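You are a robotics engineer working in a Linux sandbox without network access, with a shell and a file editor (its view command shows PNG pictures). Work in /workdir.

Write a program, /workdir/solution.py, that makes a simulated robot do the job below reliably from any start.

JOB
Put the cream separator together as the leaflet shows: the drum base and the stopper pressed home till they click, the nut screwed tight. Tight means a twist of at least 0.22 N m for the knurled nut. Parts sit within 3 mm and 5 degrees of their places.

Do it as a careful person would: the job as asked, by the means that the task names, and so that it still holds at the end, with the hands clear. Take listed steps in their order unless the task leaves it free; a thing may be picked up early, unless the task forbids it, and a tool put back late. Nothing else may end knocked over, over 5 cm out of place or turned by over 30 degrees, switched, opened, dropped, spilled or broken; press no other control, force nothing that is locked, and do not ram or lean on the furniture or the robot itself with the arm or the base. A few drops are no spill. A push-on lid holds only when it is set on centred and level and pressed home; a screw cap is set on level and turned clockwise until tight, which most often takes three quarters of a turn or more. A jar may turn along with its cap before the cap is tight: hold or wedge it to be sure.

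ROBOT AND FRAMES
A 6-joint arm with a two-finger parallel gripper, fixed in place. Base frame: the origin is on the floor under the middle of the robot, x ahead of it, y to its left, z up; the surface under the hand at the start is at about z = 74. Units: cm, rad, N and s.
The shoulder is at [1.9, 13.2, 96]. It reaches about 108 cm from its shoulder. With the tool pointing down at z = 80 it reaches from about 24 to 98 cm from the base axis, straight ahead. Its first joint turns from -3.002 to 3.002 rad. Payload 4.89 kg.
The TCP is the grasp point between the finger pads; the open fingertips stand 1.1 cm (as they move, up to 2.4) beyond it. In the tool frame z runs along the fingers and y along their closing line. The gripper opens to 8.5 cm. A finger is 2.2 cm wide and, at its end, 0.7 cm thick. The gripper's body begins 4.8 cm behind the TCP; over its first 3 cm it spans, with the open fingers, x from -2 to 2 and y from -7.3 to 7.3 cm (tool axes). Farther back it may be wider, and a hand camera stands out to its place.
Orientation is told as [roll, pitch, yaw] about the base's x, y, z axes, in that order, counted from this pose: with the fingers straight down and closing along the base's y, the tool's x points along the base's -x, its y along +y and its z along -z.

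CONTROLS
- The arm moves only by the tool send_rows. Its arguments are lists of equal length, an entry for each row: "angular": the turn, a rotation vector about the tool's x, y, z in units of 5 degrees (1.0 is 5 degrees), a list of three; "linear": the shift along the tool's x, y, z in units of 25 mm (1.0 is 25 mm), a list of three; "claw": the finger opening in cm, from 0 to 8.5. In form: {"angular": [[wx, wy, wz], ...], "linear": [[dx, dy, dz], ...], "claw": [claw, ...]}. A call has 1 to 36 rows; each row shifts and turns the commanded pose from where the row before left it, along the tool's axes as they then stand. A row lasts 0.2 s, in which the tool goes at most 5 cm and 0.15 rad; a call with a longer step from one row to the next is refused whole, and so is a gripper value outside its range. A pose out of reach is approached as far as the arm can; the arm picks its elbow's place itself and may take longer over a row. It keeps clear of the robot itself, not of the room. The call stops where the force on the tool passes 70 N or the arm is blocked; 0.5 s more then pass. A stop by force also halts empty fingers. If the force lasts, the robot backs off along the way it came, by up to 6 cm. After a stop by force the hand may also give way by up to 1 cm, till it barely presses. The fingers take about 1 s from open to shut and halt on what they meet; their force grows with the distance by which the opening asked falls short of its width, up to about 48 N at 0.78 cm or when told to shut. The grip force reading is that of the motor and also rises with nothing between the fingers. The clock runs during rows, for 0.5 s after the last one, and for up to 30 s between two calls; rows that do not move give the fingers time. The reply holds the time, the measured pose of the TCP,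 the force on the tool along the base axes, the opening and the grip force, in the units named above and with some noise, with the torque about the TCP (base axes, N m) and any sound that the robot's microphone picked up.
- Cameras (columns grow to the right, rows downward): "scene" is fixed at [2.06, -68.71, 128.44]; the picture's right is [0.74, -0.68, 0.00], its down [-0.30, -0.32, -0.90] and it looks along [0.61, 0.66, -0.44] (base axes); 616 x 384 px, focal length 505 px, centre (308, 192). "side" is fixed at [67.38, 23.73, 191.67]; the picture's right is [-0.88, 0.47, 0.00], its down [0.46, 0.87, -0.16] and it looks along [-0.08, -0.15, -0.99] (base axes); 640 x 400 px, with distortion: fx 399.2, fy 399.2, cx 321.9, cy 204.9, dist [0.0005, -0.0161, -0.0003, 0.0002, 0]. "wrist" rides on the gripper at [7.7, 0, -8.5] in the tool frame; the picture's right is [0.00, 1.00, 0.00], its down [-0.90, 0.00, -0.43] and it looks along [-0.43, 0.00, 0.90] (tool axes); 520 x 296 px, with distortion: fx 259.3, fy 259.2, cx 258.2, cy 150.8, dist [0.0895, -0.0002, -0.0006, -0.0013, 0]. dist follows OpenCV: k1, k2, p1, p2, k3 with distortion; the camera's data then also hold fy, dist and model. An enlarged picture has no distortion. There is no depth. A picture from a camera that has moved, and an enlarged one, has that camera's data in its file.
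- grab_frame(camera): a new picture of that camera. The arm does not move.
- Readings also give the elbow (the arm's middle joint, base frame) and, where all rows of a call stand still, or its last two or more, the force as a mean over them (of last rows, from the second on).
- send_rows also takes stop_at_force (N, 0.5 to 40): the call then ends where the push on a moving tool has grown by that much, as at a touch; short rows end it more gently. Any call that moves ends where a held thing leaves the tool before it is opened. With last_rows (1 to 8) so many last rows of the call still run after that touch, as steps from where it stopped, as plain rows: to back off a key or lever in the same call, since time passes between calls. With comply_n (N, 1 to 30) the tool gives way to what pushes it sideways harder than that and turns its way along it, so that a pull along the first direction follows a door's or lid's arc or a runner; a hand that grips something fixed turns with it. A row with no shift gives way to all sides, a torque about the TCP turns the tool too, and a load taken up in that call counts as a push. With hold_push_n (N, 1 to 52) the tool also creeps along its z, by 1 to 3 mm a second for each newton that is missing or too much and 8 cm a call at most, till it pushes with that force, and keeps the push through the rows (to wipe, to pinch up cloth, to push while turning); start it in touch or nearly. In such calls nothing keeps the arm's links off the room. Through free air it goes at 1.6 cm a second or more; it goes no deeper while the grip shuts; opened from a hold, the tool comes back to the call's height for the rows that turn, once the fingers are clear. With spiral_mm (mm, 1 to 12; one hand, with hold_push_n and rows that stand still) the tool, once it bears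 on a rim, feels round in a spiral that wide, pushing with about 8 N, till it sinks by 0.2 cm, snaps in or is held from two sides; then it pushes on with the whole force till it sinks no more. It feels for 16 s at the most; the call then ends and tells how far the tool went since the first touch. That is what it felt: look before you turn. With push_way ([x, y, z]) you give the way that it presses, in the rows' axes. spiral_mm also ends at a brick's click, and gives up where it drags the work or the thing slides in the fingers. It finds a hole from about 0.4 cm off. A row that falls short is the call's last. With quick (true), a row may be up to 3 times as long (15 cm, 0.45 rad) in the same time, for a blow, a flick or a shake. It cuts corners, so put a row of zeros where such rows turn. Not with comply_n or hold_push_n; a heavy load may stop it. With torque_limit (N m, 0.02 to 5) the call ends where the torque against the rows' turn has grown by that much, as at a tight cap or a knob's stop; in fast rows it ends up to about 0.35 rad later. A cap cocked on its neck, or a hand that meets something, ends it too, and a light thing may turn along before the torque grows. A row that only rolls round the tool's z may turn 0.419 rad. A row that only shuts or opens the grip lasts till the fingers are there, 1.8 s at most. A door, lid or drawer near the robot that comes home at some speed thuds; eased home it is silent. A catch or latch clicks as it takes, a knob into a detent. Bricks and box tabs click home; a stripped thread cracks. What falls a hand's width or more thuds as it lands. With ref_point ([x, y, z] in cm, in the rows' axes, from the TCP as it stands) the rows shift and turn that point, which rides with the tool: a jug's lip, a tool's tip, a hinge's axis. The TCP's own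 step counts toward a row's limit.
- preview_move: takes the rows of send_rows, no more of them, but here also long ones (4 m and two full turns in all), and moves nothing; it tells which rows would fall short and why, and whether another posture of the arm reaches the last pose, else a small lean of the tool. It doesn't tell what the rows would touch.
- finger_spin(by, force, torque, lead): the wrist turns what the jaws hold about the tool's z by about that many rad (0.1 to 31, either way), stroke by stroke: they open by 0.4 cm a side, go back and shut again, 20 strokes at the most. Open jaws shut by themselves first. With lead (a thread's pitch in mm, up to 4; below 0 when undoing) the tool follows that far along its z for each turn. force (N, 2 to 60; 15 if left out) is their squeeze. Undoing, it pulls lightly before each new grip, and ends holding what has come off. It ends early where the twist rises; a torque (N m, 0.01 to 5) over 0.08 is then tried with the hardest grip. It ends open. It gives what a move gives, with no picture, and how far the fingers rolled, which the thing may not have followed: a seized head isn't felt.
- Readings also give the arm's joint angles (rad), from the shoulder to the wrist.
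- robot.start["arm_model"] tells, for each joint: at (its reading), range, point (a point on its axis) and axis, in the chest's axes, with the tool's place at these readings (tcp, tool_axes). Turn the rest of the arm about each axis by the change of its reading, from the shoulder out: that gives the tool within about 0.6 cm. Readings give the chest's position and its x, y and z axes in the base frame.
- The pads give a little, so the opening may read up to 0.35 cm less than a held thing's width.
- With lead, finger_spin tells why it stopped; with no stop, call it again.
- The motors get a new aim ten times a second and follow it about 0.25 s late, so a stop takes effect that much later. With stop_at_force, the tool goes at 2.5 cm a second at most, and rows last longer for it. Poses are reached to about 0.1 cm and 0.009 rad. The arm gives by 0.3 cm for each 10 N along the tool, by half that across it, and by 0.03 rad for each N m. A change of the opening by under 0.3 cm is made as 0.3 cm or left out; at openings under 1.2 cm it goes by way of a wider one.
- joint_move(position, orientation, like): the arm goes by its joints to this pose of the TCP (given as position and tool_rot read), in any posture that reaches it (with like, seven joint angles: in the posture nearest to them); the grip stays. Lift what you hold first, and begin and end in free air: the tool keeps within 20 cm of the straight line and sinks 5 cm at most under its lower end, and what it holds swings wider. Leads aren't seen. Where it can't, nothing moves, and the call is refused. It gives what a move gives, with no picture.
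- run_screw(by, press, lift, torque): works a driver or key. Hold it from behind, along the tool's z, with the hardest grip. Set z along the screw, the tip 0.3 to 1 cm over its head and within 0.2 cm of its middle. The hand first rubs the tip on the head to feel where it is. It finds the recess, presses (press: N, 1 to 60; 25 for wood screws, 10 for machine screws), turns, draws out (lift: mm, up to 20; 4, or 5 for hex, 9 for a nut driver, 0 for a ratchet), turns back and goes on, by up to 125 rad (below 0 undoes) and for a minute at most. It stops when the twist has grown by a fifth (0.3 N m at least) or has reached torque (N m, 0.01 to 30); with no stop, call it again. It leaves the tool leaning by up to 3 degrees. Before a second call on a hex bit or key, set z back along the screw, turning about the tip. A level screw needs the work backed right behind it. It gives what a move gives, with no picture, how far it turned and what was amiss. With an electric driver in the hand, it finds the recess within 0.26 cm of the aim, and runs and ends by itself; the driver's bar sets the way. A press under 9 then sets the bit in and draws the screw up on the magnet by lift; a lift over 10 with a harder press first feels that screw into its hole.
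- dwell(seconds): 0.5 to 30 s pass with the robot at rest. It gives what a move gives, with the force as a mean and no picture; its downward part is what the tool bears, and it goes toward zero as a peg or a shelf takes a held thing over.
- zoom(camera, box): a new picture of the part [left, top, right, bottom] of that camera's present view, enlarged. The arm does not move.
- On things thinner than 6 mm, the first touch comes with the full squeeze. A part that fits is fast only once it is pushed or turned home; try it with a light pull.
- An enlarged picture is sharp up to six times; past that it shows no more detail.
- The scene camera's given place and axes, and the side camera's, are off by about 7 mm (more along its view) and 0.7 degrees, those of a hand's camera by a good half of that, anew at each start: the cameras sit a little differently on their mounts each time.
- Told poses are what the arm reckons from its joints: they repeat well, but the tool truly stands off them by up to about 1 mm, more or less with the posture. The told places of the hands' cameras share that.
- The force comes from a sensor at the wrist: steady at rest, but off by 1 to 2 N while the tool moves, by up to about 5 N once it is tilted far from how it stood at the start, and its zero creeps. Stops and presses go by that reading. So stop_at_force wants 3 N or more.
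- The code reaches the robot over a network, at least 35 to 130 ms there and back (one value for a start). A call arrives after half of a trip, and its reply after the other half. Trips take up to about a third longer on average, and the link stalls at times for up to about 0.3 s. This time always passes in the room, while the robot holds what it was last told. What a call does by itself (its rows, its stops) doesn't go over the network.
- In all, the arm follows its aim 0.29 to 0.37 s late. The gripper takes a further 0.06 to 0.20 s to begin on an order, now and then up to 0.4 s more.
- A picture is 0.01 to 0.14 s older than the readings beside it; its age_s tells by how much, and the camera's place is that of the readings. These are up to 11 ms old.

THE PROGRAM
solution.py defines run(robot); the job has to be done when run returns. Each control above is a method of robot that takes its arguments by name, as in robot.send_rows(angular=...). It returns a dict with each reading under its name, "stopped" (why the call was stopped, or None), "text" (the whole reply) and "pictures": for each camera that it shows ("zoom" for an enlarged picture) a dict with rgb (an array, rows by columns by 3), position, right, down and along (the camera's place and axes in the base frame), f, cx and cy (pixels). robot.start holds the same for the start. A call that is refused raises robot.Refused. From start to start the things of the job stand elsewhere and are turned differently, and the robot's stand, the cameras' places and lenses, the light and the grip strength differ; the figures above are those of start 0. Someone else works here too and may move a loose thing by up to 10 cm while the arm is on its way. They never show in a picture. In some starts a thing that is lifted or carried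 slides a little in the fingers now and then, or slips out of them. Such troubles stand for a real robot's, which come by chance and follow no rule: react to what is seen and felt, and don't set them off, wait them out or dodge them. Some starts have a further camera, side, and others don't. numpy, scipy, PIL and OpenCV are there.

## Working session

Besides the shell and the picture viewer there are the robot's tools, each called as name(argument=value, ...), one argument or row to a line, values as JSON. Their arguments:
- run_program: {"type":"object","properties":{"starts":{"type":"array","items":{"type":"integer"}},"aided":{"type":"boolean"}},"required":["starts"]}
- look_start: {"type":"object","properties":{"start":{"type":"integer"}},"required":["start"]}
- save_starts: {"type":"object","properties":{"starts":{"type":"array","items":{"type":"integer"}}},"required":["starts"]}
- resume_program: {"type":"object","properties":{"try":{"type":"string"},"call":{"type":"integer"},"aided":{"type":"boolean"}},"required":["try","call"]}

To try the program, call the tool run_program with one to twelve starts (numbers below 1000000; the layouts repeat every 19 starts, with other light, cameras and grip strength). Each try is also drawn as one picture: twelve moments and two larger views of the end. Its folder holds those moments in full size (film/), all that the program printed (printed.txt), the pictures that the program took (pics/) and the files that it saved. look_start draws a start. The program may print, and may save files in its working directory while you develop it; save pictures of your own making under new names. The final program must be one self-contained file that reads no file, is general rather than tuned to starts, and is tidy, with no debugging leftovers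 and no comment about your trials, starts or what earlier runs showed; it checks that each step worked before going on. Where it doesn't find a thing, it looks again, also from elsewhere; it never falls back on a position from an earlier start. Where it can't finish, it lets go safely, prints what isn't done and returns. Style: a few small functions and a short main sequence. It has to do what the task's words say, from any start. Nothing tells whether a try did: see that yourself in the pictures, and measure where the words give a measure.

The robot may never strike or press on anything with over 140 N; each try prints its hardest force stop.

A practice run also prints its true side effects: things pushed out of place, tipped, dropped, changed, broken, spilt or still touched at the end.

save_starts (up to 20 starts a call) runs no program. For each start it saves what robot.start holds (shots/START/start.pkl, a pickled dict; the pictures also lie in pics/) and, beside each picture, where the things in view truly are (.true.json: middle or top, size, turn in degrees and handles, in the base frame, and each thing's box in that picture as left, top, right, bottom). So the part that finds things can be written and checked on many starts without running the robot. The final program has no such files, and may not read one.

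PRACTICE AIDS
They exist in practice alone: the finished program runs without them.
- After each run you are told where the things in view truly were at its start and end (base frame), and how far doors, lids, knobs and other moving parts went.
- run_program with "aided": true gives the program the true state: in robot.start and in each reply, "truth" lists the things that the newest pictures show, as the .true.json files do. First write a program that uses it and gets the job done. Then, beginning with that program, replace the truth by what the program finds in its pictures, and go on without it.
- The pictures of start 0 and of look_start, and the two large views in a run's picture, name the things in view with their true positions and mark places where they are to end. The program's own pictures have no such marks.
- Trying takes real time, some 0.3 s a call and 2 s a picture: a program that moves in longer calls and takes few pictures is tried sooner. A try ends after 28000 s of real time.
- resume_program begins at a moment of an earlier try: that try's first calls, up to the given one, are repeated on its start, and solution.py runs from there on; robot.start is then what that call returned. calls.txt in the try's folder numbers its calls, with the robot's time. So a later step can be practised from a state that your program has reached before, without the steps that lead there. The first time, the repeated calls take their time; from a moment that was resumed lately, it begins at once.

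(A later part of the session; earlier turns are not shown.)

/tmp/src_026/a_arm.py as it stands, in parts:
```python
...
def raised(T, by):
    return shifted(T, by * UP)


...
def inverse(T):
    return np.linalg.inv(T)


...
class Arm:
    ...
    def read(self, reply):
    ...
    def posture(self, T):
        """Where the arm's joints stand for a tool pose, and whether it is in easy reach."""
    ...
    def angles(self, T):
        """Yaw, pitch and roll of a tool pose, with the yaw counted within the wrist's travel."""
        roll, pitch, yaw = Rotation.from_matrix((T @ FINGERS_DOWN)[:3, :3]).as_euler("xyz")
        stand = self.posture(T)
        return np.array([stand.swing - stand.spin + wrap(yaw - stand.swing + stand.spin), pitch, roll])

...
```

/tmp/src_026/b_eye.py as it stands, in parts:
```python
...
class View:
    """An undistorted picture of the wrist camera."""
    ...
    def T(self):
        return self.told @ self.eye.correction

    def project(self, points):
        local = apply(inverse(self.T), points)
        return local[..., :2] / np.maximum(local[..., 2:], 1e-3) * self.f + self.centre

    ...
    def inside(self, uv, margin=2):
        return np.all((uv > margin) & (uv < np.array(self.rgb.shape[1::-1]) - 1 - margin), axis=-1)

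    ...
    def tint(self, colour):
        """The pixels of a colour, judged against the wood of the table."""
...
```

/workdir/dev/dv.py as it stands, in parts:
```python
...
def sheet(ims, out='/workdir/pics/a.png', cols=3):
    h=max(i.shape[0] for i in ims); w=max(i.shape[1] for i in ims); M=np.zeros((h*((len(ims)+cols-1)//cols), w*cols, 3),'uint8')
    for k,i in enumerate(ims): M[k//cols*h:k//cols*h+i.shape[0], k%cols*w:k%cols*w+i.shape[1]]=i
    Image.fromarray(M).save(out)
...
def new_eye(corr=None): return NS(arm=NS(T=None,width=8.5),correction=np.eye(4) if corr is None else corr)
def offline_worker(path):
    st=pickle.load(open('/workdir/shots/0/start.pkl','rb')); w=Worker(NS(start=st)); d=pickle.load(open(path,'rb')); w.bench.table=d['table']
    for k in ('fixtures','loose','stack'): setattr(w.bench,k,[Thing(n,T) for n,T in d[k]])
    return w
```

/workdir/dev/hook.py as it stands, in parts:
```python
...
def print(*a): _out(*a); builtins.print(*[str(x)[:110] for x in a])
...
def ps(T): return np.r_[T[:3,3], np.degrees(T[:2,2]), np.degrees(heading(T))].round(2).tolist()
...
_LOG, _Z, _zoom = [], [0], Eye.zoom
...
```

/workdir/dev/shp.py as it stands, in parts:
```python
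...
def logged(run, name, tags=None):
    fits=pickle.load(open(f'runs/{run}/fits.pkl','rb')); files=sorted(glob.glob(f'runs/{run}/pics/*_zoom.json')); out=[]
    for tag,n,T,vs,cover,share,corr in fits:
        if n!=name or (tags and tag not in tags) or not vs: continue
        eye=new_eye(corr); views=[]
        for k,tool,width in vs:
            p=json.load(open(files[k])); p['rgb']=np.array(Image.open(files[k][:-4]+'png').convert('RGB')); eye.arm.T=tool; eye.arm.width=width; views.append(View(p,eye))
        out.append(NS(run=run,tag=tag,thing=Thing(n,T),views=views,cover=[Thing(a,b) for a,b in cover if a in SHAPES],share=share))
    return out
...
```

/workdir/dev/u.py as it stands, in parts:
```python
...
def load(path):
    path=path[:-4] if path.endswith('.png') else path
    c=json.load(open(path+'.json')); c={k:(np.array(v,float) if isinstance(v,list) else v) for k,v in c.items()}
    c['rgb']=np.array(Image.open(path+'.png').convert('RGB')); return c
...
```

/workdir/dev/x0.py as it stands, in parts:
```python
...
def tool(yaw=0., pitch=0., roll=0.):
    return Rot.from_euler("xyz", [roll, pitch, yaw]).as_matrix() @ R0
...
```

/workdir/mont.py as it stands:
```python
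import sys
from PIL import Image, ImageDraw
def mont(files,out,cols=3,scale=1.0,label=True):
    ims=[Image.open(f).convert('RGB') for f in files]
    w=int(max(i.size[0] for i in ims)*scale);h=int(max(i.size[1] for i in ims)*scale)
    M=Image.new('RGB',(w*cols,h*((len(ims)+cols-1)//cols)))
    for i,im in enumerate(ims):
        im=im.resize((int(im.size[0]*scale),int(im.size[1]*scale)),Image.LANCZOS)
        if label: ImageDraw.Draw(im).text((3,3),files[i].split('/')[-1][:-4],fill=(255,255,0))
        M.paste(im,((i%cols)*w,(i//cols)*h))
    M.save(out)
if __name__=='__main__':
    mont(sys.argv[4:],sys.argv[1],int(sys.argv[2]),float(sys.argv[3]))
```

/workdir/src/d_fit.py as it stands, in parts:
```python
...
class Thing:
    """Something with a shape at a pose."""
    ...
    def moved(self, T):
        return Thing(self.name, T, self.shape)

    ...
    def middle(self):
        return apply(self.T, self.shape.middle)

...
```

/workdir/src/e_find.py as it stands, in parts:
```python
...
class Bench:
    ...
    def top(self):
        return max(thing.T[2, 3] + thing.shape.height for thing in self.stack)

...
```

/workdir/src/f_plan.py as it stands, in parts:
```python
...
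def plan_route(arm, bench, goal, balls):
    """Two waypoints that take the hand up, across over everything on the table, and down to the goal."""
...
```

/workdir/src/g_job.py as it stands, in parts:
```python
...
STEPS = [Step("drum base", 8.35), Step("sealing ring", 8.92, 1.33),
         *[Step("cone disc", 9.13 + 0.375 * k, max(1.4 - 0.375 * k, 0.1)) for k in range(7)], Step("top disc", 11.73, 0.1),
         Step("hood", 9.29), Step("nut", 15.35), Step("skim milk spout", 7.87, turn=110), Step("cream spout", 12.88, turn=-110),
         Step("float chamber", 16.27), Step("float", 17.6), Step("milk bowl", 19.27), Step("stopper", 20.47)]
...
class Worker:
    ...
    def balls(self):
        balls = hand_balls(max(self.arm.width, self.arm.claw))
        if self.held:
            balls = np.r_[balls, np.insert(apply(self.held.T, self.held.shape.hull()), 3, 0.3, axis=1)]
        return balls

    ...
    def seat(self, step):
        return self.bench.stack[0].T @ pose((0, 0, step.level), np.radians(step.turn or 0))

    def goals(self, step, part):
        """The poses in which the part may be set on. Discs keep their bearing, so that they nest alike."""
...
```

```bash
cd /workdir; echo "=== 4"; grep -n -A12 "inspect milk bowl" runs/027_start4/notes.txt | cut -c1-250 | head -16; echo "=== 10"; grep -A40 "sight skim" runs/027_start10/notes.txt | cut -c1-170 | head -40; echo "=== 13"; tail -n 22 runs/027_start13/notes.txt | cut -c1-170
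```

```text
=== 4
94:#87 inspect milk bowl 0.97 d [0.09, 0.04, -0.05] rot [0.0, -0.2, 0.0]
95-#88 sight stopper 0.51 d [-0.22, 0.01, 0.01] rot [-0.0, -0.0, -0.6]
96-#91 study stopper 0.60 d [-0.12, -0.05, 0.72] rot [-1.8, -8.4, -0.4]
97-#92 hold stopper 0.92 d [0.04, -0.16, 0.18] rot [-1.3, -0.8, -0.6]
98-Going over it again, as the arm was stopped on its way: stopped in row 8: the arm was blocked (hand on something outside); the commanded pose is now the measured one.
99-   trouble [t917 F[1.8, -1.0, -2.2] w2.37 8: the arm was blocked (hand on something outside) ['the wrist leant on something, up to 69 N', 'hardest press of base, trunk or arm so far: 68 N', 'stops so far: 1']]
100-Going over it again, as the stopper is not to be seen.
101-   trouble [t1052 F[0.1, -0.3, -0.7] w3.52  ['hardest press of base, trunk or arm so far: 68 N', 'stops so far: 1']]
102-Going over it again, as the stopper is not to be seen.
103-   trouble [t1183 F[0.0, -0.3, -0.3] w3.52  ['hardest press of base, trunk or arm so far: 68 N', 'stops so far: 1']]
104-Going over it again, as the stopper is not to be seen.
105-   trouble [t1315 F[0.3, -0.1, -1.0] w3.52  ['hardest press of base, trunk or arm so far: 68 N', 'stops so far: 1']]
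106-Going over it again, as the stopper is not to be seen.
=== 10
#61 sight skim milk spout 0.96 d [-0.01, 0.01, 0.09] rot [0.0, -0.0, 0.3]
#62 hold skim milk spout 0.86 d [0.29, -0.06, -0.06] rot [0.2, -0.0, -0.0]
#63 hold skim milk spout 0.88 d [-0.04, 0.0, 0.06] rot [0.0, -0.0, -0.0]
   lowered 0.24 [t732 F[-0.6, 1.5, 4.9] w0.49  ]
#65 inspect skim milk spout 0.87 d [0.05, -0.11, 0.05] rot [-0.3, -0.1, -2.8]
   led [t758 F[0.7, 1.4, -0.6] w2.00  ]
#67 inspect skim milk spout 0.86 d [-0.0, -0.16, 0.02] rot [-0.4, -0.1, -0.3]
#68 sight cream spout 0.93 d [-0.01, 0.04, 0.06] rot [-0.0, 0.0, 0.0]
#69 hold cream spout 0.92 d [-0.06, -0.07, 0.02] rot [-0.1, 0.0, 0.0]
#70 hold cream spout 0.91 d [-0.09, -0.03, 0.02] rot [0.0, 0.3, 0.0]
   lowered 0.19 [t798 F[0.2, 1.1, 0.1] w0.65 13: touch; the commanded pose now lies on the row' ]
#72 inspect cream spout 0.72 d [-0.01, -0.03, -0.01] rot [0.0, 0.1, -135.5]
   led [t841 F[0.7, -0.4, 0.2] w2.00  ]
#74 inspect cream spout 0.84 d [0.16, -0.12, -0.02] rot [0.0, -0.0, 26.1]
   led [t865 F[0.7, 1.5, -0.1] w2.00  ]
#76 inspect cream spout 0.77 d [-0.05, -0.05, -0.06] rot [0.1, 0.3, -140.6]
   led [t908 F[0.1, 0.4, -0.3] w2.00  ]
#78 inspect cream spout 0.86 d [0.19, -0.09, -0.03] rot [0.1, -0.1, 26.0]
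   led [t932 F[1.2, 0.1, 0.5] w2.00  ]
#80 inspect cream spout 0.72 d [-0.2, 0.1, -0.03] rot [-0.0, 0.1, -132.9]
   led [t972 F[-0.2, -0.3, 0.4] w2.00  ]
#82 inspect cream spout 0.85 d [0.04, 0.02, -0.0] rot [-0.1, 0.0, 26.6]
   led [t998 F[0.4, 0.1, 0.2] w2.00  ]
#84 inspect cream spout 0.73 d [-0.19, 0.12, -0.06] rot [0.1, 0.2, -132.6]
   led [t1039 F[0.5, 0.7, 0.3] w2.00  ]
#86 inspect cream spout 0.83 d [0.1, 0.03, -0.01] rot [0.1, -0.0, 26.2]
   led [t1066 F[0.6, 0.2, 0.1] w2.00  ]
#88 inspect cream spout 0.65 d [-0.18, 0.06, 0.02] rot [-0.1, 0.0, -133.1]
   led [t1106 F[0.2, 0.4, -0.8] w2.00  ]
Stopped, as the cream spout could not be put in place. Not put on: cream spout, float chamber, float, milk bowl, stopper.
=== 13
#78 hold float 0.94 d [-0.01, 0.03, -0.01] rot [0.0, -0.0, 0.0]
   lowered 0.17 [t812 F[0.0, -0.4, 4.3] w4.79  ]
#80 inspect float 0.96 d [-0.05, 0.01, -0.03] rot [0.5, 0.0, -0.0]
#81 sight milk bowl 0.97 d [-0.06, -0.02, 0.04] rot [-0.0, -0.0, 0.0]
#82 hold milk bowl 0.94 d [-0.14, -0.19, -0.03] rot [-0.0, 0.1, -0.0]
#83 hold milk bowl 0.94 d [-0.02, 0.05, 0.02] rot [0.2, 0.1, 0.0]
   lowered 0.18 [t844 F[0.2, -0.4, -1.3] w0.36 7: touch; the commanded pose now lies on the row's ]
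#85 inspect milk bowl 0.96 d [0.07, 0.03, -0.01] rot [-0.1, -0.1, -0.0]
#86 sight stopper 0.66 d [-0.27, -0.37, -0.02] rot [-0.0, -0.0, 3.2]
#89 study stopper 0.62 d [-0.25, -0.36, 0.02] rot [2.2, -0.9, 3.2]
#90 hold stopper 0.76 d [-0.0, -0.1, -0.23] rot [0.1, -0.0, 0.5]
#91 hold stopper 0.82 d [0.04, -0.01, 0.09] rot [0.5, -0.1, -0.0]
   lowered 0.25 [t890 F[1.4, -2.4, -0.1] w2.31 18: touch; the commanded pose now lies on the row' ]
   in hand -0.06 [t892 F[1.4, -2.2, 19.0] w2.31  ['heard: snap']]
#93 inspect stopper 0.90 d [-0.0, 0.06, -0.23] rot [-0.2, -0.3, 0.0]
#95 inspect stopper 0.90 d [0.01, 0.19, -0.27] rot [0.3, -0.4, 0.0]
#97 inspect skim milk spout 0.89 d [0.07, 0.2, 0.11] rot [0.3, -0.5, 2.0]
   led [t928 F[-2.2, -1.1, -0.9] w2.01  ]
#99 inspect skim milk spout 0.89 d [0.06, 0.21, 0.11] rot [0.2, -0.4, 0.8]
#101 inspect cream spout 0.52 d [0.04, 0.06, 0.11] rot [0.2, -0.1, -0.4]
#103 inspect cream spout 0.35 d [-0.52, 0.36, -0.14] rot [-1.3, 0.5, -5.6]
Stopped, as the cream spout isn't seen to sit right in the end. Not put on: nothing.
```

```bash
cd /workdir && echo "=== 14"; tail -n 46 runs/027_start14/notes.txt | cut -c1-170 | head -24; echo "=== 16"; grep -A16 "sight hood" runs/027_start16/notes.txt | cut -c1-220 | head -24; echo "=== 5"; grep -A14 "inspect milk bowl" runs/027_start5/notes.txt | cut -c1-170 | head -24
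```

```text
=== 14
   click 15 0.06 [t166 F[-2.9, 1.2, 13.7] w0.00  ]
   click 25 0.06 [t168 F[-1.9, 0.8, 24.8] w0.00  ]
   click 35 -0.05 [t170 F[-6.6, 2.3, 35.1] w0.00  ['heard: snap']]
#5 inspect drum base 0.84 d [0.0, 0.01, 0.03] rot [-0.1, -0.0, 0.0]
#6 sight sealing ring 0.83 d [0.03, 0.02, 0.06] rot [-0.0, 0.0, -0.0]
#7 hold sealing ring 0.87 d [-0.17, -0.1, 0.16] rot [0.4, 1.6, -0.0]
#8 hold sealing ring 0.95 d [0.03, 0.01, 0.02] rot [-0.4, 0.8, -0.0]
   ring -0.02 [t206 F[1.8, -1.7, 1.1] w0.43  ]
#10 inspect sealing ring 0.68 d [0.07, -0.03, 0.0] rot [0.6, -0.5, 0.0]
#11 sight cone disc 0.88 d [0.02, 0.08, 0.03] rot [-0.0, -0.0, -0.0]
#12 hold cone disc 0.84 d [-0.01, -0.02, 0.09] rot [-0.4, -0.4, -0.0]
#13 hold cone disc 0.90 d [-0.02, -0.04, 0.02] rot [-0.3, -0.3, 0.0]
   lowered 0.05 [t239 F[0.3, -0.7, 0.3] w5.67  ]
#15 inspect cone disc 0.82 d [-0.07, 0.09, 0.06] rot [1.9, 3.1, -0.0]
#16 sight cone disc 0.94 d [0.03, 0.06, 0.04] rot [0.0, -0.0, -0.0]
#17 hold cone disc 0.87 d [-0.01, -0.09, 0.07] rot [-0.7, -0.4, 0.0]
#18 hold cone disc 0.90 d [0.0, 0.0, 0.01] rot [0.2, -0.3, 0.0]
   lowered 0.00 [t270 F[0.2, 0.2, -0.3] w5.67  ]
#20 inspect cone disc 0.92 d [-0.06, 0.09, 0.13] rot [2.5, 3.7, -0.0]
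Going over it again, as there is no room to take the cone disc.
   trouble [t279 F[0.5, -1.0, 0.1] w6.83  ]
#22 inspect cone disc 0.87 d [-0.06, 0.07, 0.13] rot [2.4, 3.8, -0.0]
Going over it again, as there is no room to take the cone disc.
   trouble [t288 F[0.6, -1.2, 1.2] w6.83  ]
=== 16
#51 sight hood 0.90 d [0.07, 0.05, 0.03] rot [0.0, 0.0, -0.0]
Going over it again, as the arm was stopped on its way: stopped in row 6: the held thing left the tool; the commanded pose is now the measured one.
   trouble [t500 F[0.1, 0.2, 0.5] w0.07 6: the held thing left the tool; the commanded pos ]
Going over it again, as the hood is not to be seen.
   trouble [t627 F[-2.0, 0.7, 0.3] w1.50  ]
Going over it again, as the hood is not to be seen.
   trouble [t764 F[-1.7, -0.2, -0.1] w1.50  ]
Going over it again, as the hood is not to be seen.
   trouble [t901 F[-1.6, -0.1, 0.5] w1.50  ]
Going over it again, as the hood is not to be seen.
   trouble [t1038 F[-1.6, -0.8, 0.5] w1.50  ]
#52 sight hood 0.33 d [0.31, -0.19, 0.0] rot [0.0, -0.0, -0.0]
#55 study hood 0.27 d [0.39, -0.15, -0.14] rot [1.1, -2.2, 0.0]
Going over it again, as the hood is not where it was.
   trouble [t1120 F[0.5, -0.8, 0.1] w5.47  ]
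Going over it again, as the hood is not to be seen.
   trouble [t1246 F[-2.5, -0.5, 0.2] w5.47  ]
Going over it again, as the hood is not to be seen.
   trouble [t1383 F[-2.8, -0.6, 0.0] w5.47  ]
Going over it again, as the hood is not to be seen.
   trouble [t1522 F[-1.9, -0.6, 1.1] w5.47  ]
Going over it again, as the hood is not to be seen.
   trouble [t1658 F[-2.1, 0.0, 0.4] w5.47  ]
Stopped, as the hood could not be put in place. Not put on: hood, nut, skim milk spout, cream spout, float chamber, float, milk bowl, stopper.
=== 5
#93 inspect milk bowl 0.98 d [-0.04, -0.05, 0.02] rot [-0.1, -0.0, 0.0]
#94 sight stopper 0.74 d [0.01, -0.03, -0.03] rot [-0.0, -0.0, 0.0]
#95 hold stopper 0.92 d [-0.01, -0.03, 0.0] rot [0.1, 0.1, -0.3]
#96 hold stopper 0.56 d [-1.58, 0.76, 0.72] rot [7.1, 12.1, -0.0]
Going over it again, as the stopper doesn't sit right in the fingers.
   trouble [t971 F[-0.4, -0.4, -2.1] w2.31  ]
#97 sight stopper 0.91 d [0.03, -0.16, -0.02] rot [0.0, -0.0, 0.7]
#98 hold stopper 0.95 d [0.03, 0.07, 0.06] rot [0.1, -0.1, -0.5]
#99 hold stopper 0.90 d [-0.0, 0.11, 0.02] rot [0.1, 0.0, 0.0]
   lowered 0.07 [t1020 F[-0.5, -0.8, 0.2] w2.31 18: touch; the commanded pose now lies on the row' ]
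   in hand -0.25 [t1022 F[-0.8, -1.3, 19.3] w2.31  ['heard: snap']]
#101 inspect stopper 0.87 d [-0.0, -0.16, -0.26] rot [-0.1, 0.0, -0.0]
#103 inspect stopper 0.88 d [0.05, -0.11, -0.29] rot [0.3, -0.2, -0.0]
#105 inspect skim milk spout 0.91 d [0.07, -0.03, 0.05] rot [0.1, -0.5, -0.6]
#107 inspect cream spout 0.86 d [-0.07, -0.14, 0.13] rot [0.3, 0.2, 0.6]
#109 inspect milk bowl 0.95 d [0.05, -0.16, -0.03] rot [-0.0, 0.0, -0.0]
The separator is put together.
```

```bash
cd /workdir && python3 mont.py pics/a.png 4 0.9 runs/027_start10/d07[1-4].jpg runs/027_start13/d10[0-3].jpg runs/027_start14/d01[459].jpg runs/027_start14/d020.jpg runs/027_start16/d05[1-4].jpg; grep -n "" runs/027_start4/calls.txt | sed -n '385,412p' | cut -c1-150
```

```text
385:385 928.9 s send_rows
386:386 930.9 s send_rows
387:387 937.6 s send_rows
388:388 937.7 s zoom
389:389 940.8 s send_rows
390:390 940.9 s zoom
391:391 944.7 s send_rows
392:392 944.8 s zoom
393:393 948.5 s send_rows
394:394 948.6 s zoom
395:395 952.3 s send_rows
396:396 952.4 s zoom
397:397 955.2 s send_rows
398:398 955.3 s zoom
399:399 958.8 s send_rows
400:400 958.9 s zoom
401:401 962.5 s send_rows
402:402 962.5 s zoom
403:403 966.1 s send_rows
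404:404 966.2 s zoom
405:405 969.0 s send_rows
406:406 969.0 s zoom
407:407 972.6 s send_rows
408:408 972.7 s zoom
409:409 976.3 s send_rows
410:410 976.3 s zoom
411:411 979.7 s send_rows
412:412 979.8 s zoom
```

View /workdir/pics/a.png

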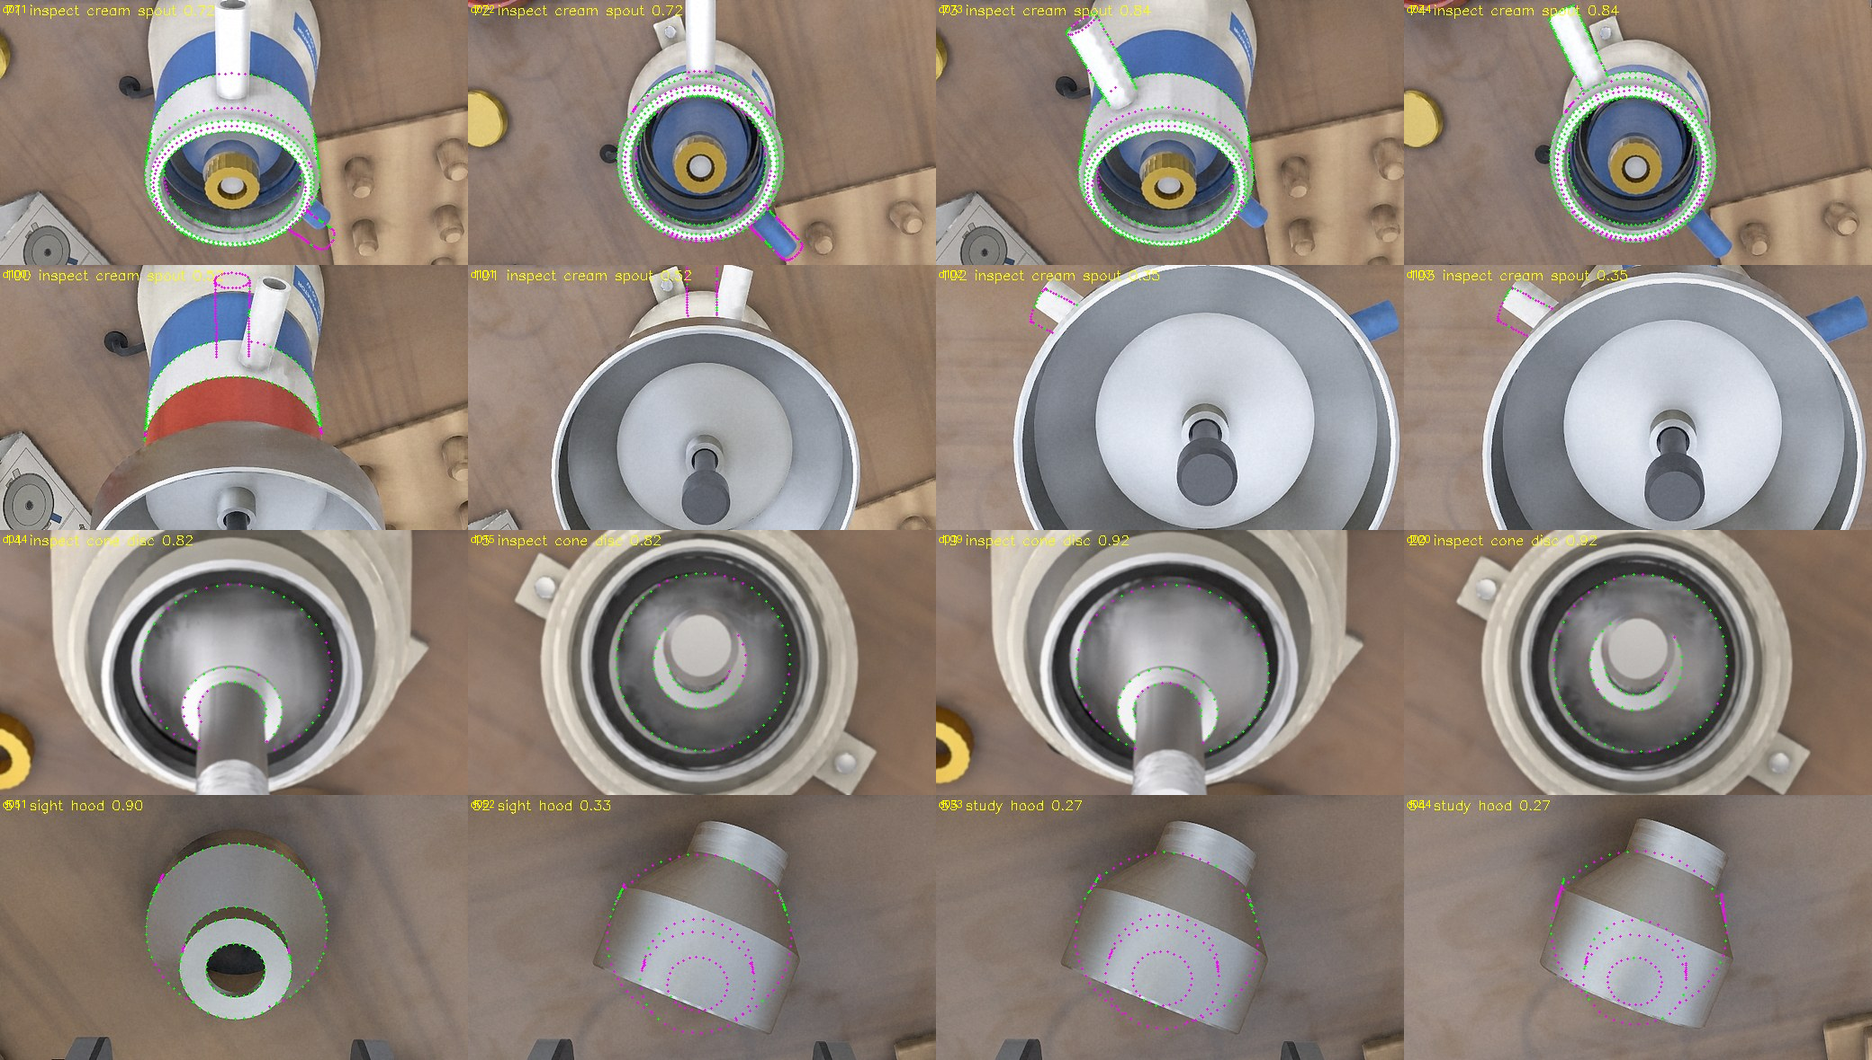

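```bash
cd /workdir && ls runs/027_start4/film; sed -n '372,386p' runs/027_start4/calls.txt | cut -c1-200; python3 - <<'EOF'
exec(open('dev/shp.py').read())
w=offline_worker('runs/027_start4/bench.pkl')
for t in w.bench.fixtures+w.bench.stack:
    if t.name!='peg': print(t.name, ps(t.T))
print(w.arm.shoulder, pickle.load(open('runs/027_start4/bench.pkl','rb'))['shoulder'])
for e in logged('027_start4','stopper'): print(e.tag, ps(e.thing.T), e.thing.middle.round(1), e.views[0].tool[:3,3].round(1), np.degrees(w.arm.angles(e.views[0].tool)).round())
EOF
grep -A14 "inspect skim" runs/027_start13/notes.txt | head -16 | cut -c1-150; python3 mont.py pics/a.png 4 0.9 runs/027_start4/d08[89].jpg runs/027_start4/d09[12].jpg runs/027_start13/d0{69,70,73,74,75,79,80,84}.jpg
```

```text
00_0s.png
01_42s.png
02_100s.png
03_210s.png
04_305s.png
05_429s.png
06_697s.png
07_969s.png
08_1265s.png
09_1556s.png
10_1822s.png
11_2118s.png
372 900.3 s send_rows
373 900.3 s zoom
374 905.7 s send_rows
375 907.0 s send_rows
376 909.8 s send_rows
377 911.3 s send_rows
378 913.3 s send_rows
379 913.4 s zoom
380 917.1 s send_rows
381 918.3 s dwell
382 919.6 s send_rows
383 924.2 s send_rows
384 927.5 s send_rows
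385 928.9 s send_rows
386 930.9 s send_rows
leaflet [102.36, 17.14, 74.0, 0.0, 0.0, -4.33]
peg board [58.79, 20.36, 74.0, 0.0, 0.0, 90.0]
rack [75.19, 29.13, 74.0, 0.0, 0.0, -108.57]
housing [68.99, -10.05, 74.0, -0.0, 0.0, -0.22]
[ 5.98  0.   95.99] [ 5.99  0.   96.  ]
sight [66.94, 35.91, 74.55, -29.1, 49.05, 120.68] [64.8 39.5 75. ] [60.9 46.2 81.3] [-58. -39.  -0.]
study [67.03, 35.86, 75.26, -29.58, 49.07, 27.56] [64.9 39.5 75.2] [60.9 46.2 81.3] [-58. -39.  -0.]
hold [67.11, 35.8, 79.41, -29.08, 49.33, 14.22] [65.  39.4 79.3] [62.5 43.2 80.8] [-65. -45.   9.]
#65 inspect skim milk spout 0.87 d [0.13, 0.05, 0.02] rot [-0.0, -0.1, 0.1]
#66 sight cream spout 0.89 d [-0.02, -0.1, 0.08] rot [-0.0, -0.0, -0.2]
#67 hold cream spout 0.91 d [0.06, -0.1, -0.04] rot [0.0, -0.2, -1.4]
#68 hold cream spout 0.93 d [-0.03, 0.01, 0.06] rot [0.1, -0.0, 0.0]
   lowered 0.19 [t744 F[-0.9, -0.1, 3.6] w0.56  ]
#70 inspect cream spout 0.80 d [0.02, -0.03, -0.01] rot [0.2, -0.1, 0.2]
#71 sight float chamber 0.96 d [-0.09, -0.05, 0.08] rot [0.0, -0.0, 0.0]
#72 hold float chamber 0.94 d [0.02, 0.0, -0.02] rot [0.1, 0.1, 0.0]
#73 hold float chamber 0.94 d [-0.04, 0.0, -0.04] rot [0.1, 0.1, -0.0]
   lowered -0.01 [t779 F[0.4, 0.2, 0.1] w0.26  ]
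#75 inspect float chamber 0.96 d [-0.01, 0.08, -0.01] rot [0.3, -0.1, 0.0]
#76 sight float 0.93 d [-0.07, -0.04, 0.03] rot [0.0, -0.0, -0.0]
#77 hold float 0.94 d [-0.01, -0.02, 0.07] rot [0.2, -0.1, 0.0]
#78 hold float 0.94 d [-0.01, 0.03, -0.01] rot [0.0, -0.0, 0.0]
   lowered 0.17 [t812 F[0.0, -0.4, 4.3] w4.79  ]
--
```

View /workdir/pics/a.png

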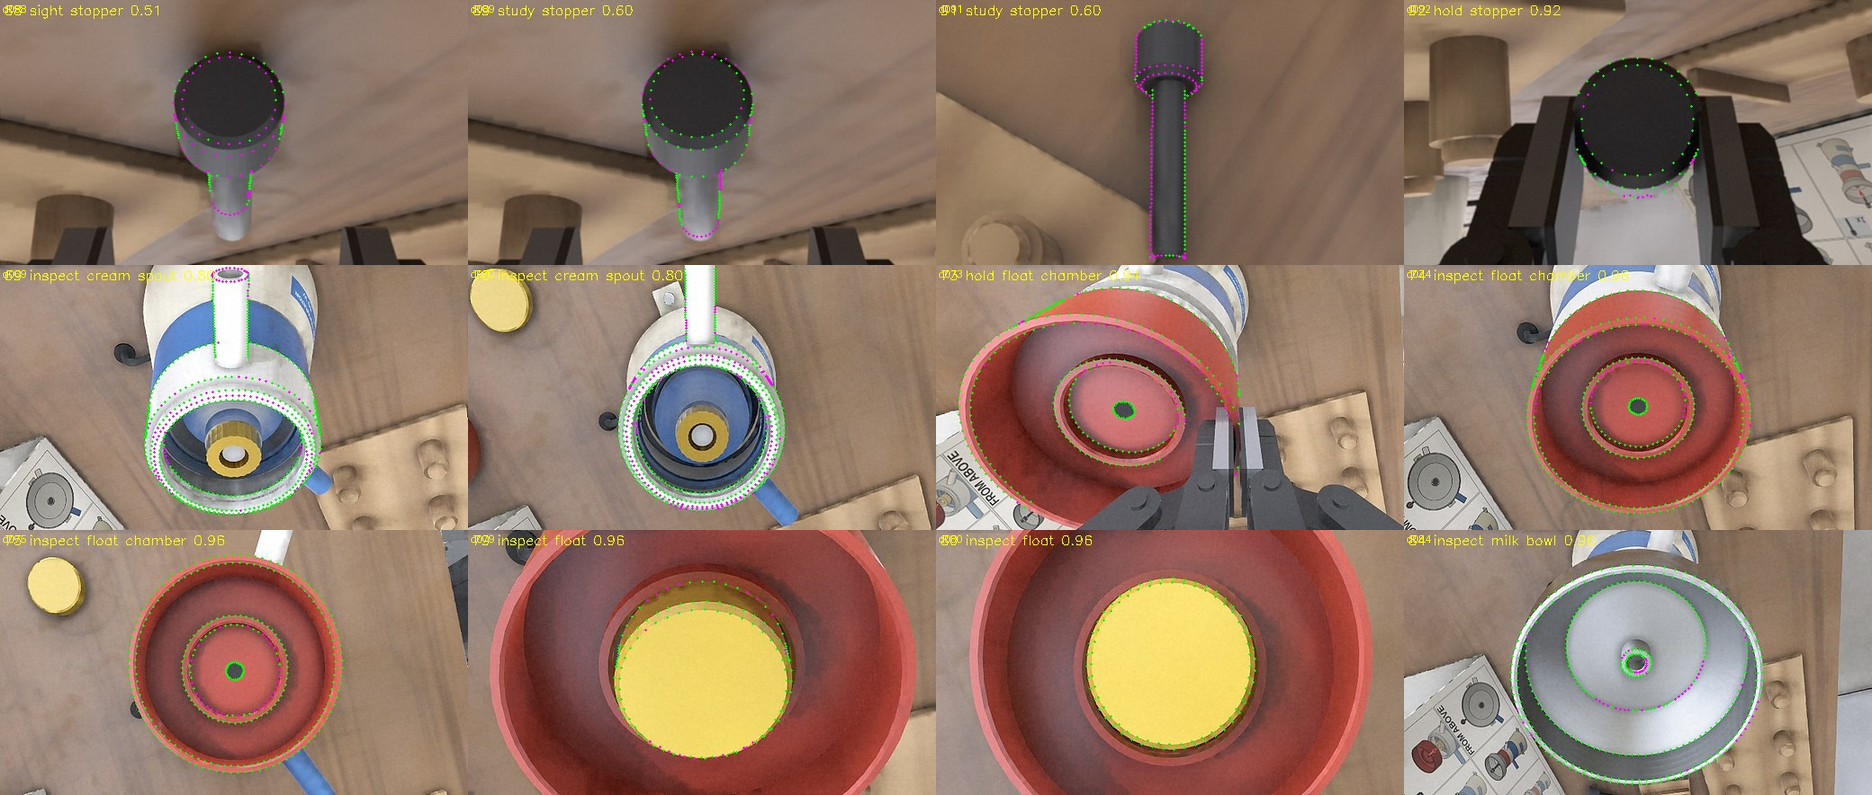

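```bash
cd /workdir && python3 - <<'EOF'
from PIL import Image
fs=['shots/4/pics/000_scene.png','shots/4/pics/000_side.png','runs/027_start4/film/07_969s.png','shots/0/pics/000_side.png']
import os
ims=[Image.open(f).convert('RGB') for f in fs if os.path.exists(f)]; print([i.size for i in ims])
M=Image.new('RGB',(1400,900))
for k,i in enumerate(ims): M.paste(i.resize((700,int(700*i.size[1]/i.size[0]))),(k%2*700,k//2*450))
M.save('pics/a.png')
EOF
cat > dev/y7.py <<'EOF'
exec(open('dev/shp.py').read())
w=offline_worker('runs/027_start4/bench.pkl'); w.arm.shoulder=np.array([5.99,0,96.]); b=w.bench; b.loose=[]
b.stack+= [Thing(s.name,w.seat(s)) for s in STEPS[:-1]]
e=logged('027_start4','stopper',('hold',))[0]; T=e.views[0].tool; w.arm.T=w.arm.aim=T; w.held=e.thing.moved(inverse(T)@e.thing.T); w.arm.width=2.4; w.arm.claw=0
print(T[:3,3], np.round(w.arm.posture(T).chain,1))
for g in w.goals(STEPS[-1],e.thing):
    G=raised(g,b.top()+1.5-g[2,3])@inverse(w.held.T)
    if not w.arm.posture(G).ok: continue
    try: r=plan_route(w.arm,b,G,w.balls())
    except Trouble: continue
    print(np.degrees(w.arm.angles(G)).round(), [x[:3,3].round() for x in r], G[:3,3].round())
EOF
python3 dev/y7.py
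```

```text
[(616, 384), (640, 400), (640, 400), (640, 400)]
[62.53 43.22 80.81] [[ 30.5  20.9 123.7]
 [ 53.1  40.3  98.2]
 [ 44.4  50.5  98.2]
 [ 52.   57.   97.7]]
[-165.   47.    1.] [array([63., 43., 90.]), array([ 67., -10., 119.])] [ 67. -10. 110.]
[-135.   47.    1.] [array([63., 43., 90.]), array([ 68., -11., 119.])] [ 68. -11. 110.]
[-105.   47.    1.] [array([63., 43., 90.]), array([ 69., -12., 119.])] [ 69. -12. 110.]
[-75.  47.   1.] [array([63., 43., 90.]), array([ 69., -12., 119.])] [ 69. -12. 110.]
[45. 47.  1.] [array([63., 43., 95.]), array([ 70.,  -9., 115.])] [ 70.  -9. 110.]
[75. 47.  1.] [array([63., 43., 90.]), array([ 69.,  -8., 119.])] [ 69.  -8. 110.]
[105.  47.   1.] [array([63., 43., 90.]), array([ 69.,  -8., 119.])] [ 69.  -8. 110.]
[135.  47.   1.] [array([63., 43., 90.]), array([ 68.,  -9., 119.])] [ 68.  -9. 110.]
```

View /workdir/pics/a.png

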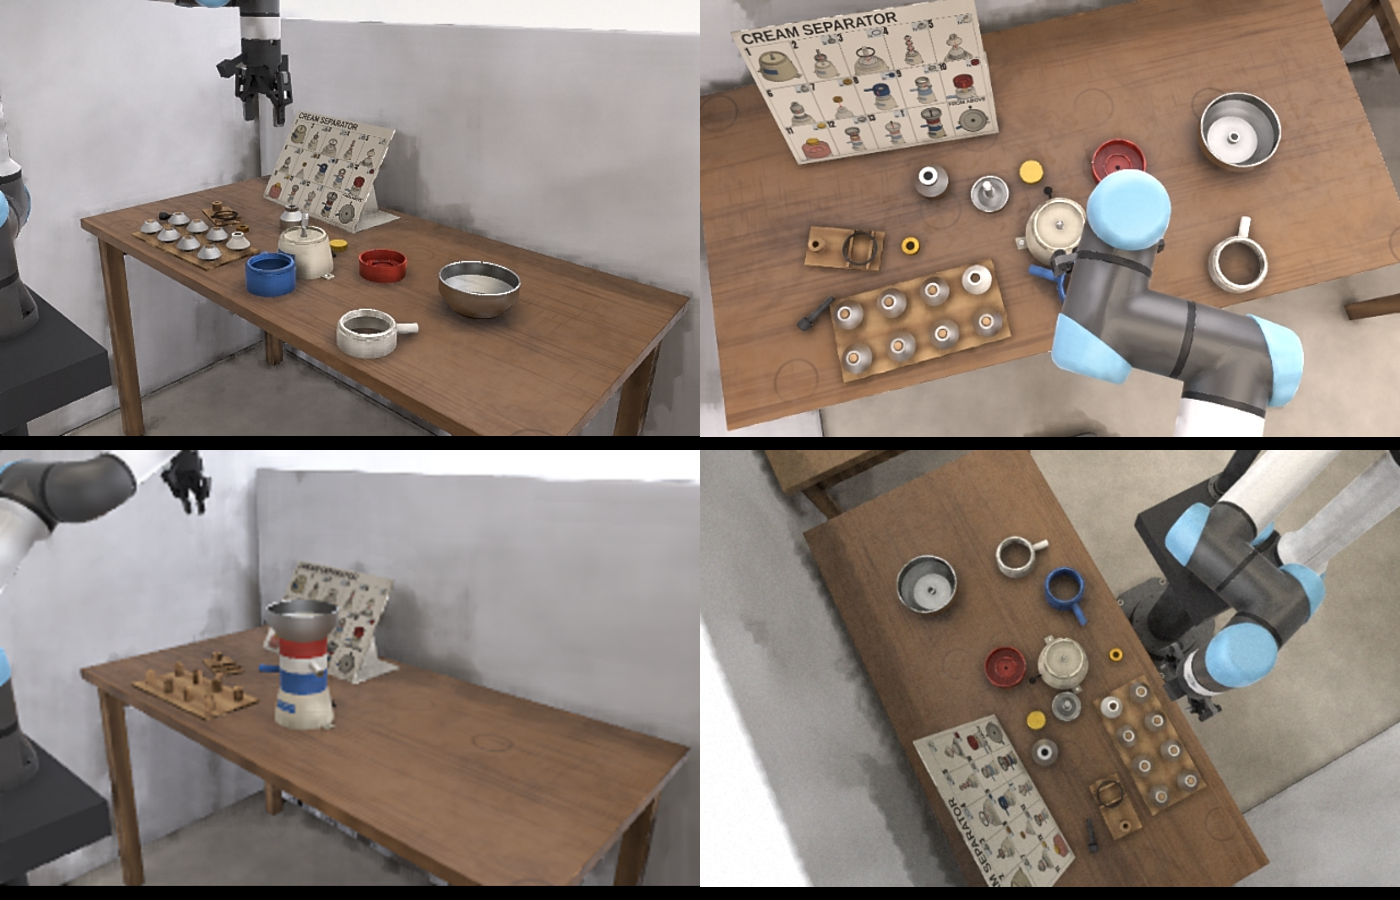

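```bash
cd /workdir && cat > dev/y8.py <<'EOF'
exec(open('dev/shp.py').read())
ims=[]
for run in sorted(glob.glob('runs/02[67]_start*')):
    try: d=pickle.load(open(run+'/bench.pkl','rb'))
    except Exception: continue
    H=d['stack'][0][1]; files=sorted(glob.glob(run+'/pics/*_zoom.json'))[:12]; eye=new_eye(d['corr']); eye.arm.T=np.eye(4)
    X,Y=np.meshgrid(np.arange(15,135,.5),np.arange(-100,100,.5),indexing='ij'); P=np.stack([X,Y,np.full(X.shape,74.)],-1).reshape(-1,3); cnt=np.zeros(len(P)); wd=np.zeros(len(P)); col=np.zeros((len(P),3))
    for f in files:
        p=json.load(open(f)); p['rgb']=np.array(Image.open(f[:-4]+'png').convert('RGB')); v=View(p,eye); uv=v.project(P); ok=v.inside(uv); u,w=np.round(uv[ok]).astype(int).T
        cnt[ok]+=1; wd[ok]+=v.tint('wood')[w,u]; col[ok]+=v.rgb[w,u]
    frac=(wd/np.maximum(cnt,1)).reshape(X.shape); seen=cnt.reshape(X.shape)>0
    py=((frac>.5).sum(0)/np.maximum(seen.sum(0),1)); px=((frac>.5).sum(1)/np.maximum(seen.sum(1),1))
    ys=Y[0][py>.35]; xs=X[:,0][px>.35]
    print(run[5:],H[:2,3].round(),'x',xs.min(),xs.max(),'y',ys.min(),ys.max(),'rel',(np.array([xs.min(),xs.max()])-H[0,3]).round(),(np.array([ys.min(),ys.max()])-H[1,3]).round(),'seen',X[seen].min(),X[seen].max(),Y[seen].min(),Y[seen].max(),'sh',d['shoulder'].round())
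    im=(col/np.maximum(cnt,1)[:,None]).reshape(*X.shape,3).astype('uint8')[::-1,::-1].copy(); cv2.putText(im,run[14:],(4,16),0,.5,(255,255,0),1); ims.append(im)
sheet(ims,cols=4)
EOF
python3 dev/y8.py
```

```text
026_start11 [64.  0.] x 42.5 111.5 y -98.0 69.5 rel [-22.  47.] [-98.  69.] seen 15.5 134.0 -98.0 95.0 sh [ 6.  0. 96.]
026_start12 [ 69. -10.] x 47.0 117.0 y -93.5 60.0 rel [-22.  48.] [-83.  70.] seen 15.5 129.5 -93.5 95.5 sh [ 6.  0. 96.]
026_start17 [ 74. -10.] x 52.0 121.5 y -93.5 59.5 rel [-22.  47.] [-84.  69.] seen 15.0 128.0 -93.5 95.0 sh [ 6.  0. 96.]
026_start6 [59. -0.] x 37.0 106.5 y -99.5 69.5 rel [-22.  48.] [-99.  70.] seen 15.0 132.0 -99.5 93.5 sh [ 6.  0. 96.]
026_start7 [59. -5.] x 37.0 106.5 y -94.0 64.5 rel [-22.  47.] [-89.  69.] seen 15.0 128.0 -94.0 95.5 sh [ 6.  0. 96.]
026_start8 [ 69. -10.] x 47.0 116.5 y -93.5 59.5 rel [-22.  48.] [-83.  70.] seen 15.0 127.5 -93.5 95.5 sh [ 6.  0. 96.]
026_start9 [59.  0.] x 37.5 106.5 y -93.5 69.5 rel [-21.  48.] [-94.  69.] seen 15.5 127.5 -93.5 95.0 sh [ 6. -0. 96.]
027_start10 [ 59. -10.] x 37.0 106.5 y -98.5 59.5 rel [-22.  48.] [-88.  70.] seen 15.0 132.5 -98.5 94.5 sh [ 6.  0. 96.]
027_start13 [54.  5.] x 32.5 101.5 y -98.0 74.5 rel [-22.  47.] [-103.   70.] seen 15.0 133.0 -98.0 94.0 sh [ 6.  0. 96.]
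027_start14 [ 59. -15.] x 37.0 106.5 y -94.5 54.5 rel [-22.  48.] [-79.  70.] seen 15.0 127.5 -94.5 95.0 sh [ 6.  0. 96.]
027_start15 [64. -5.] x 42.5 111.5 y -94.5 64.5 rel [-21.  48.] [-89.  70.] seen 15.0 127.0 -94.5 93.5 sh [ 6.  0. 96.]
027_start16 [59.  5.] x 37.0 106.5 y -99.0 74.5 rel [-22.  48.] [-104.   70.] seen 15.0 132.0 -99.0 94.0 sh [ 6. -0. 96.]
027_start4 [ 69. -10.] x 47.0 117.0 y -98.0 59.5 rel [-22.  48.] [-88.  70.] seen 15.0 133.5 -98.0 95.0 sh [ 6.  0. 96.]
027_start5 [59. -5.] x 37.5 107.0 y -99.5 64.5 rel [-22.  48.] [-94.  70.] seen 16.0 133.5 -99.5 99.5 sh [ 6.  0. 96.]
```

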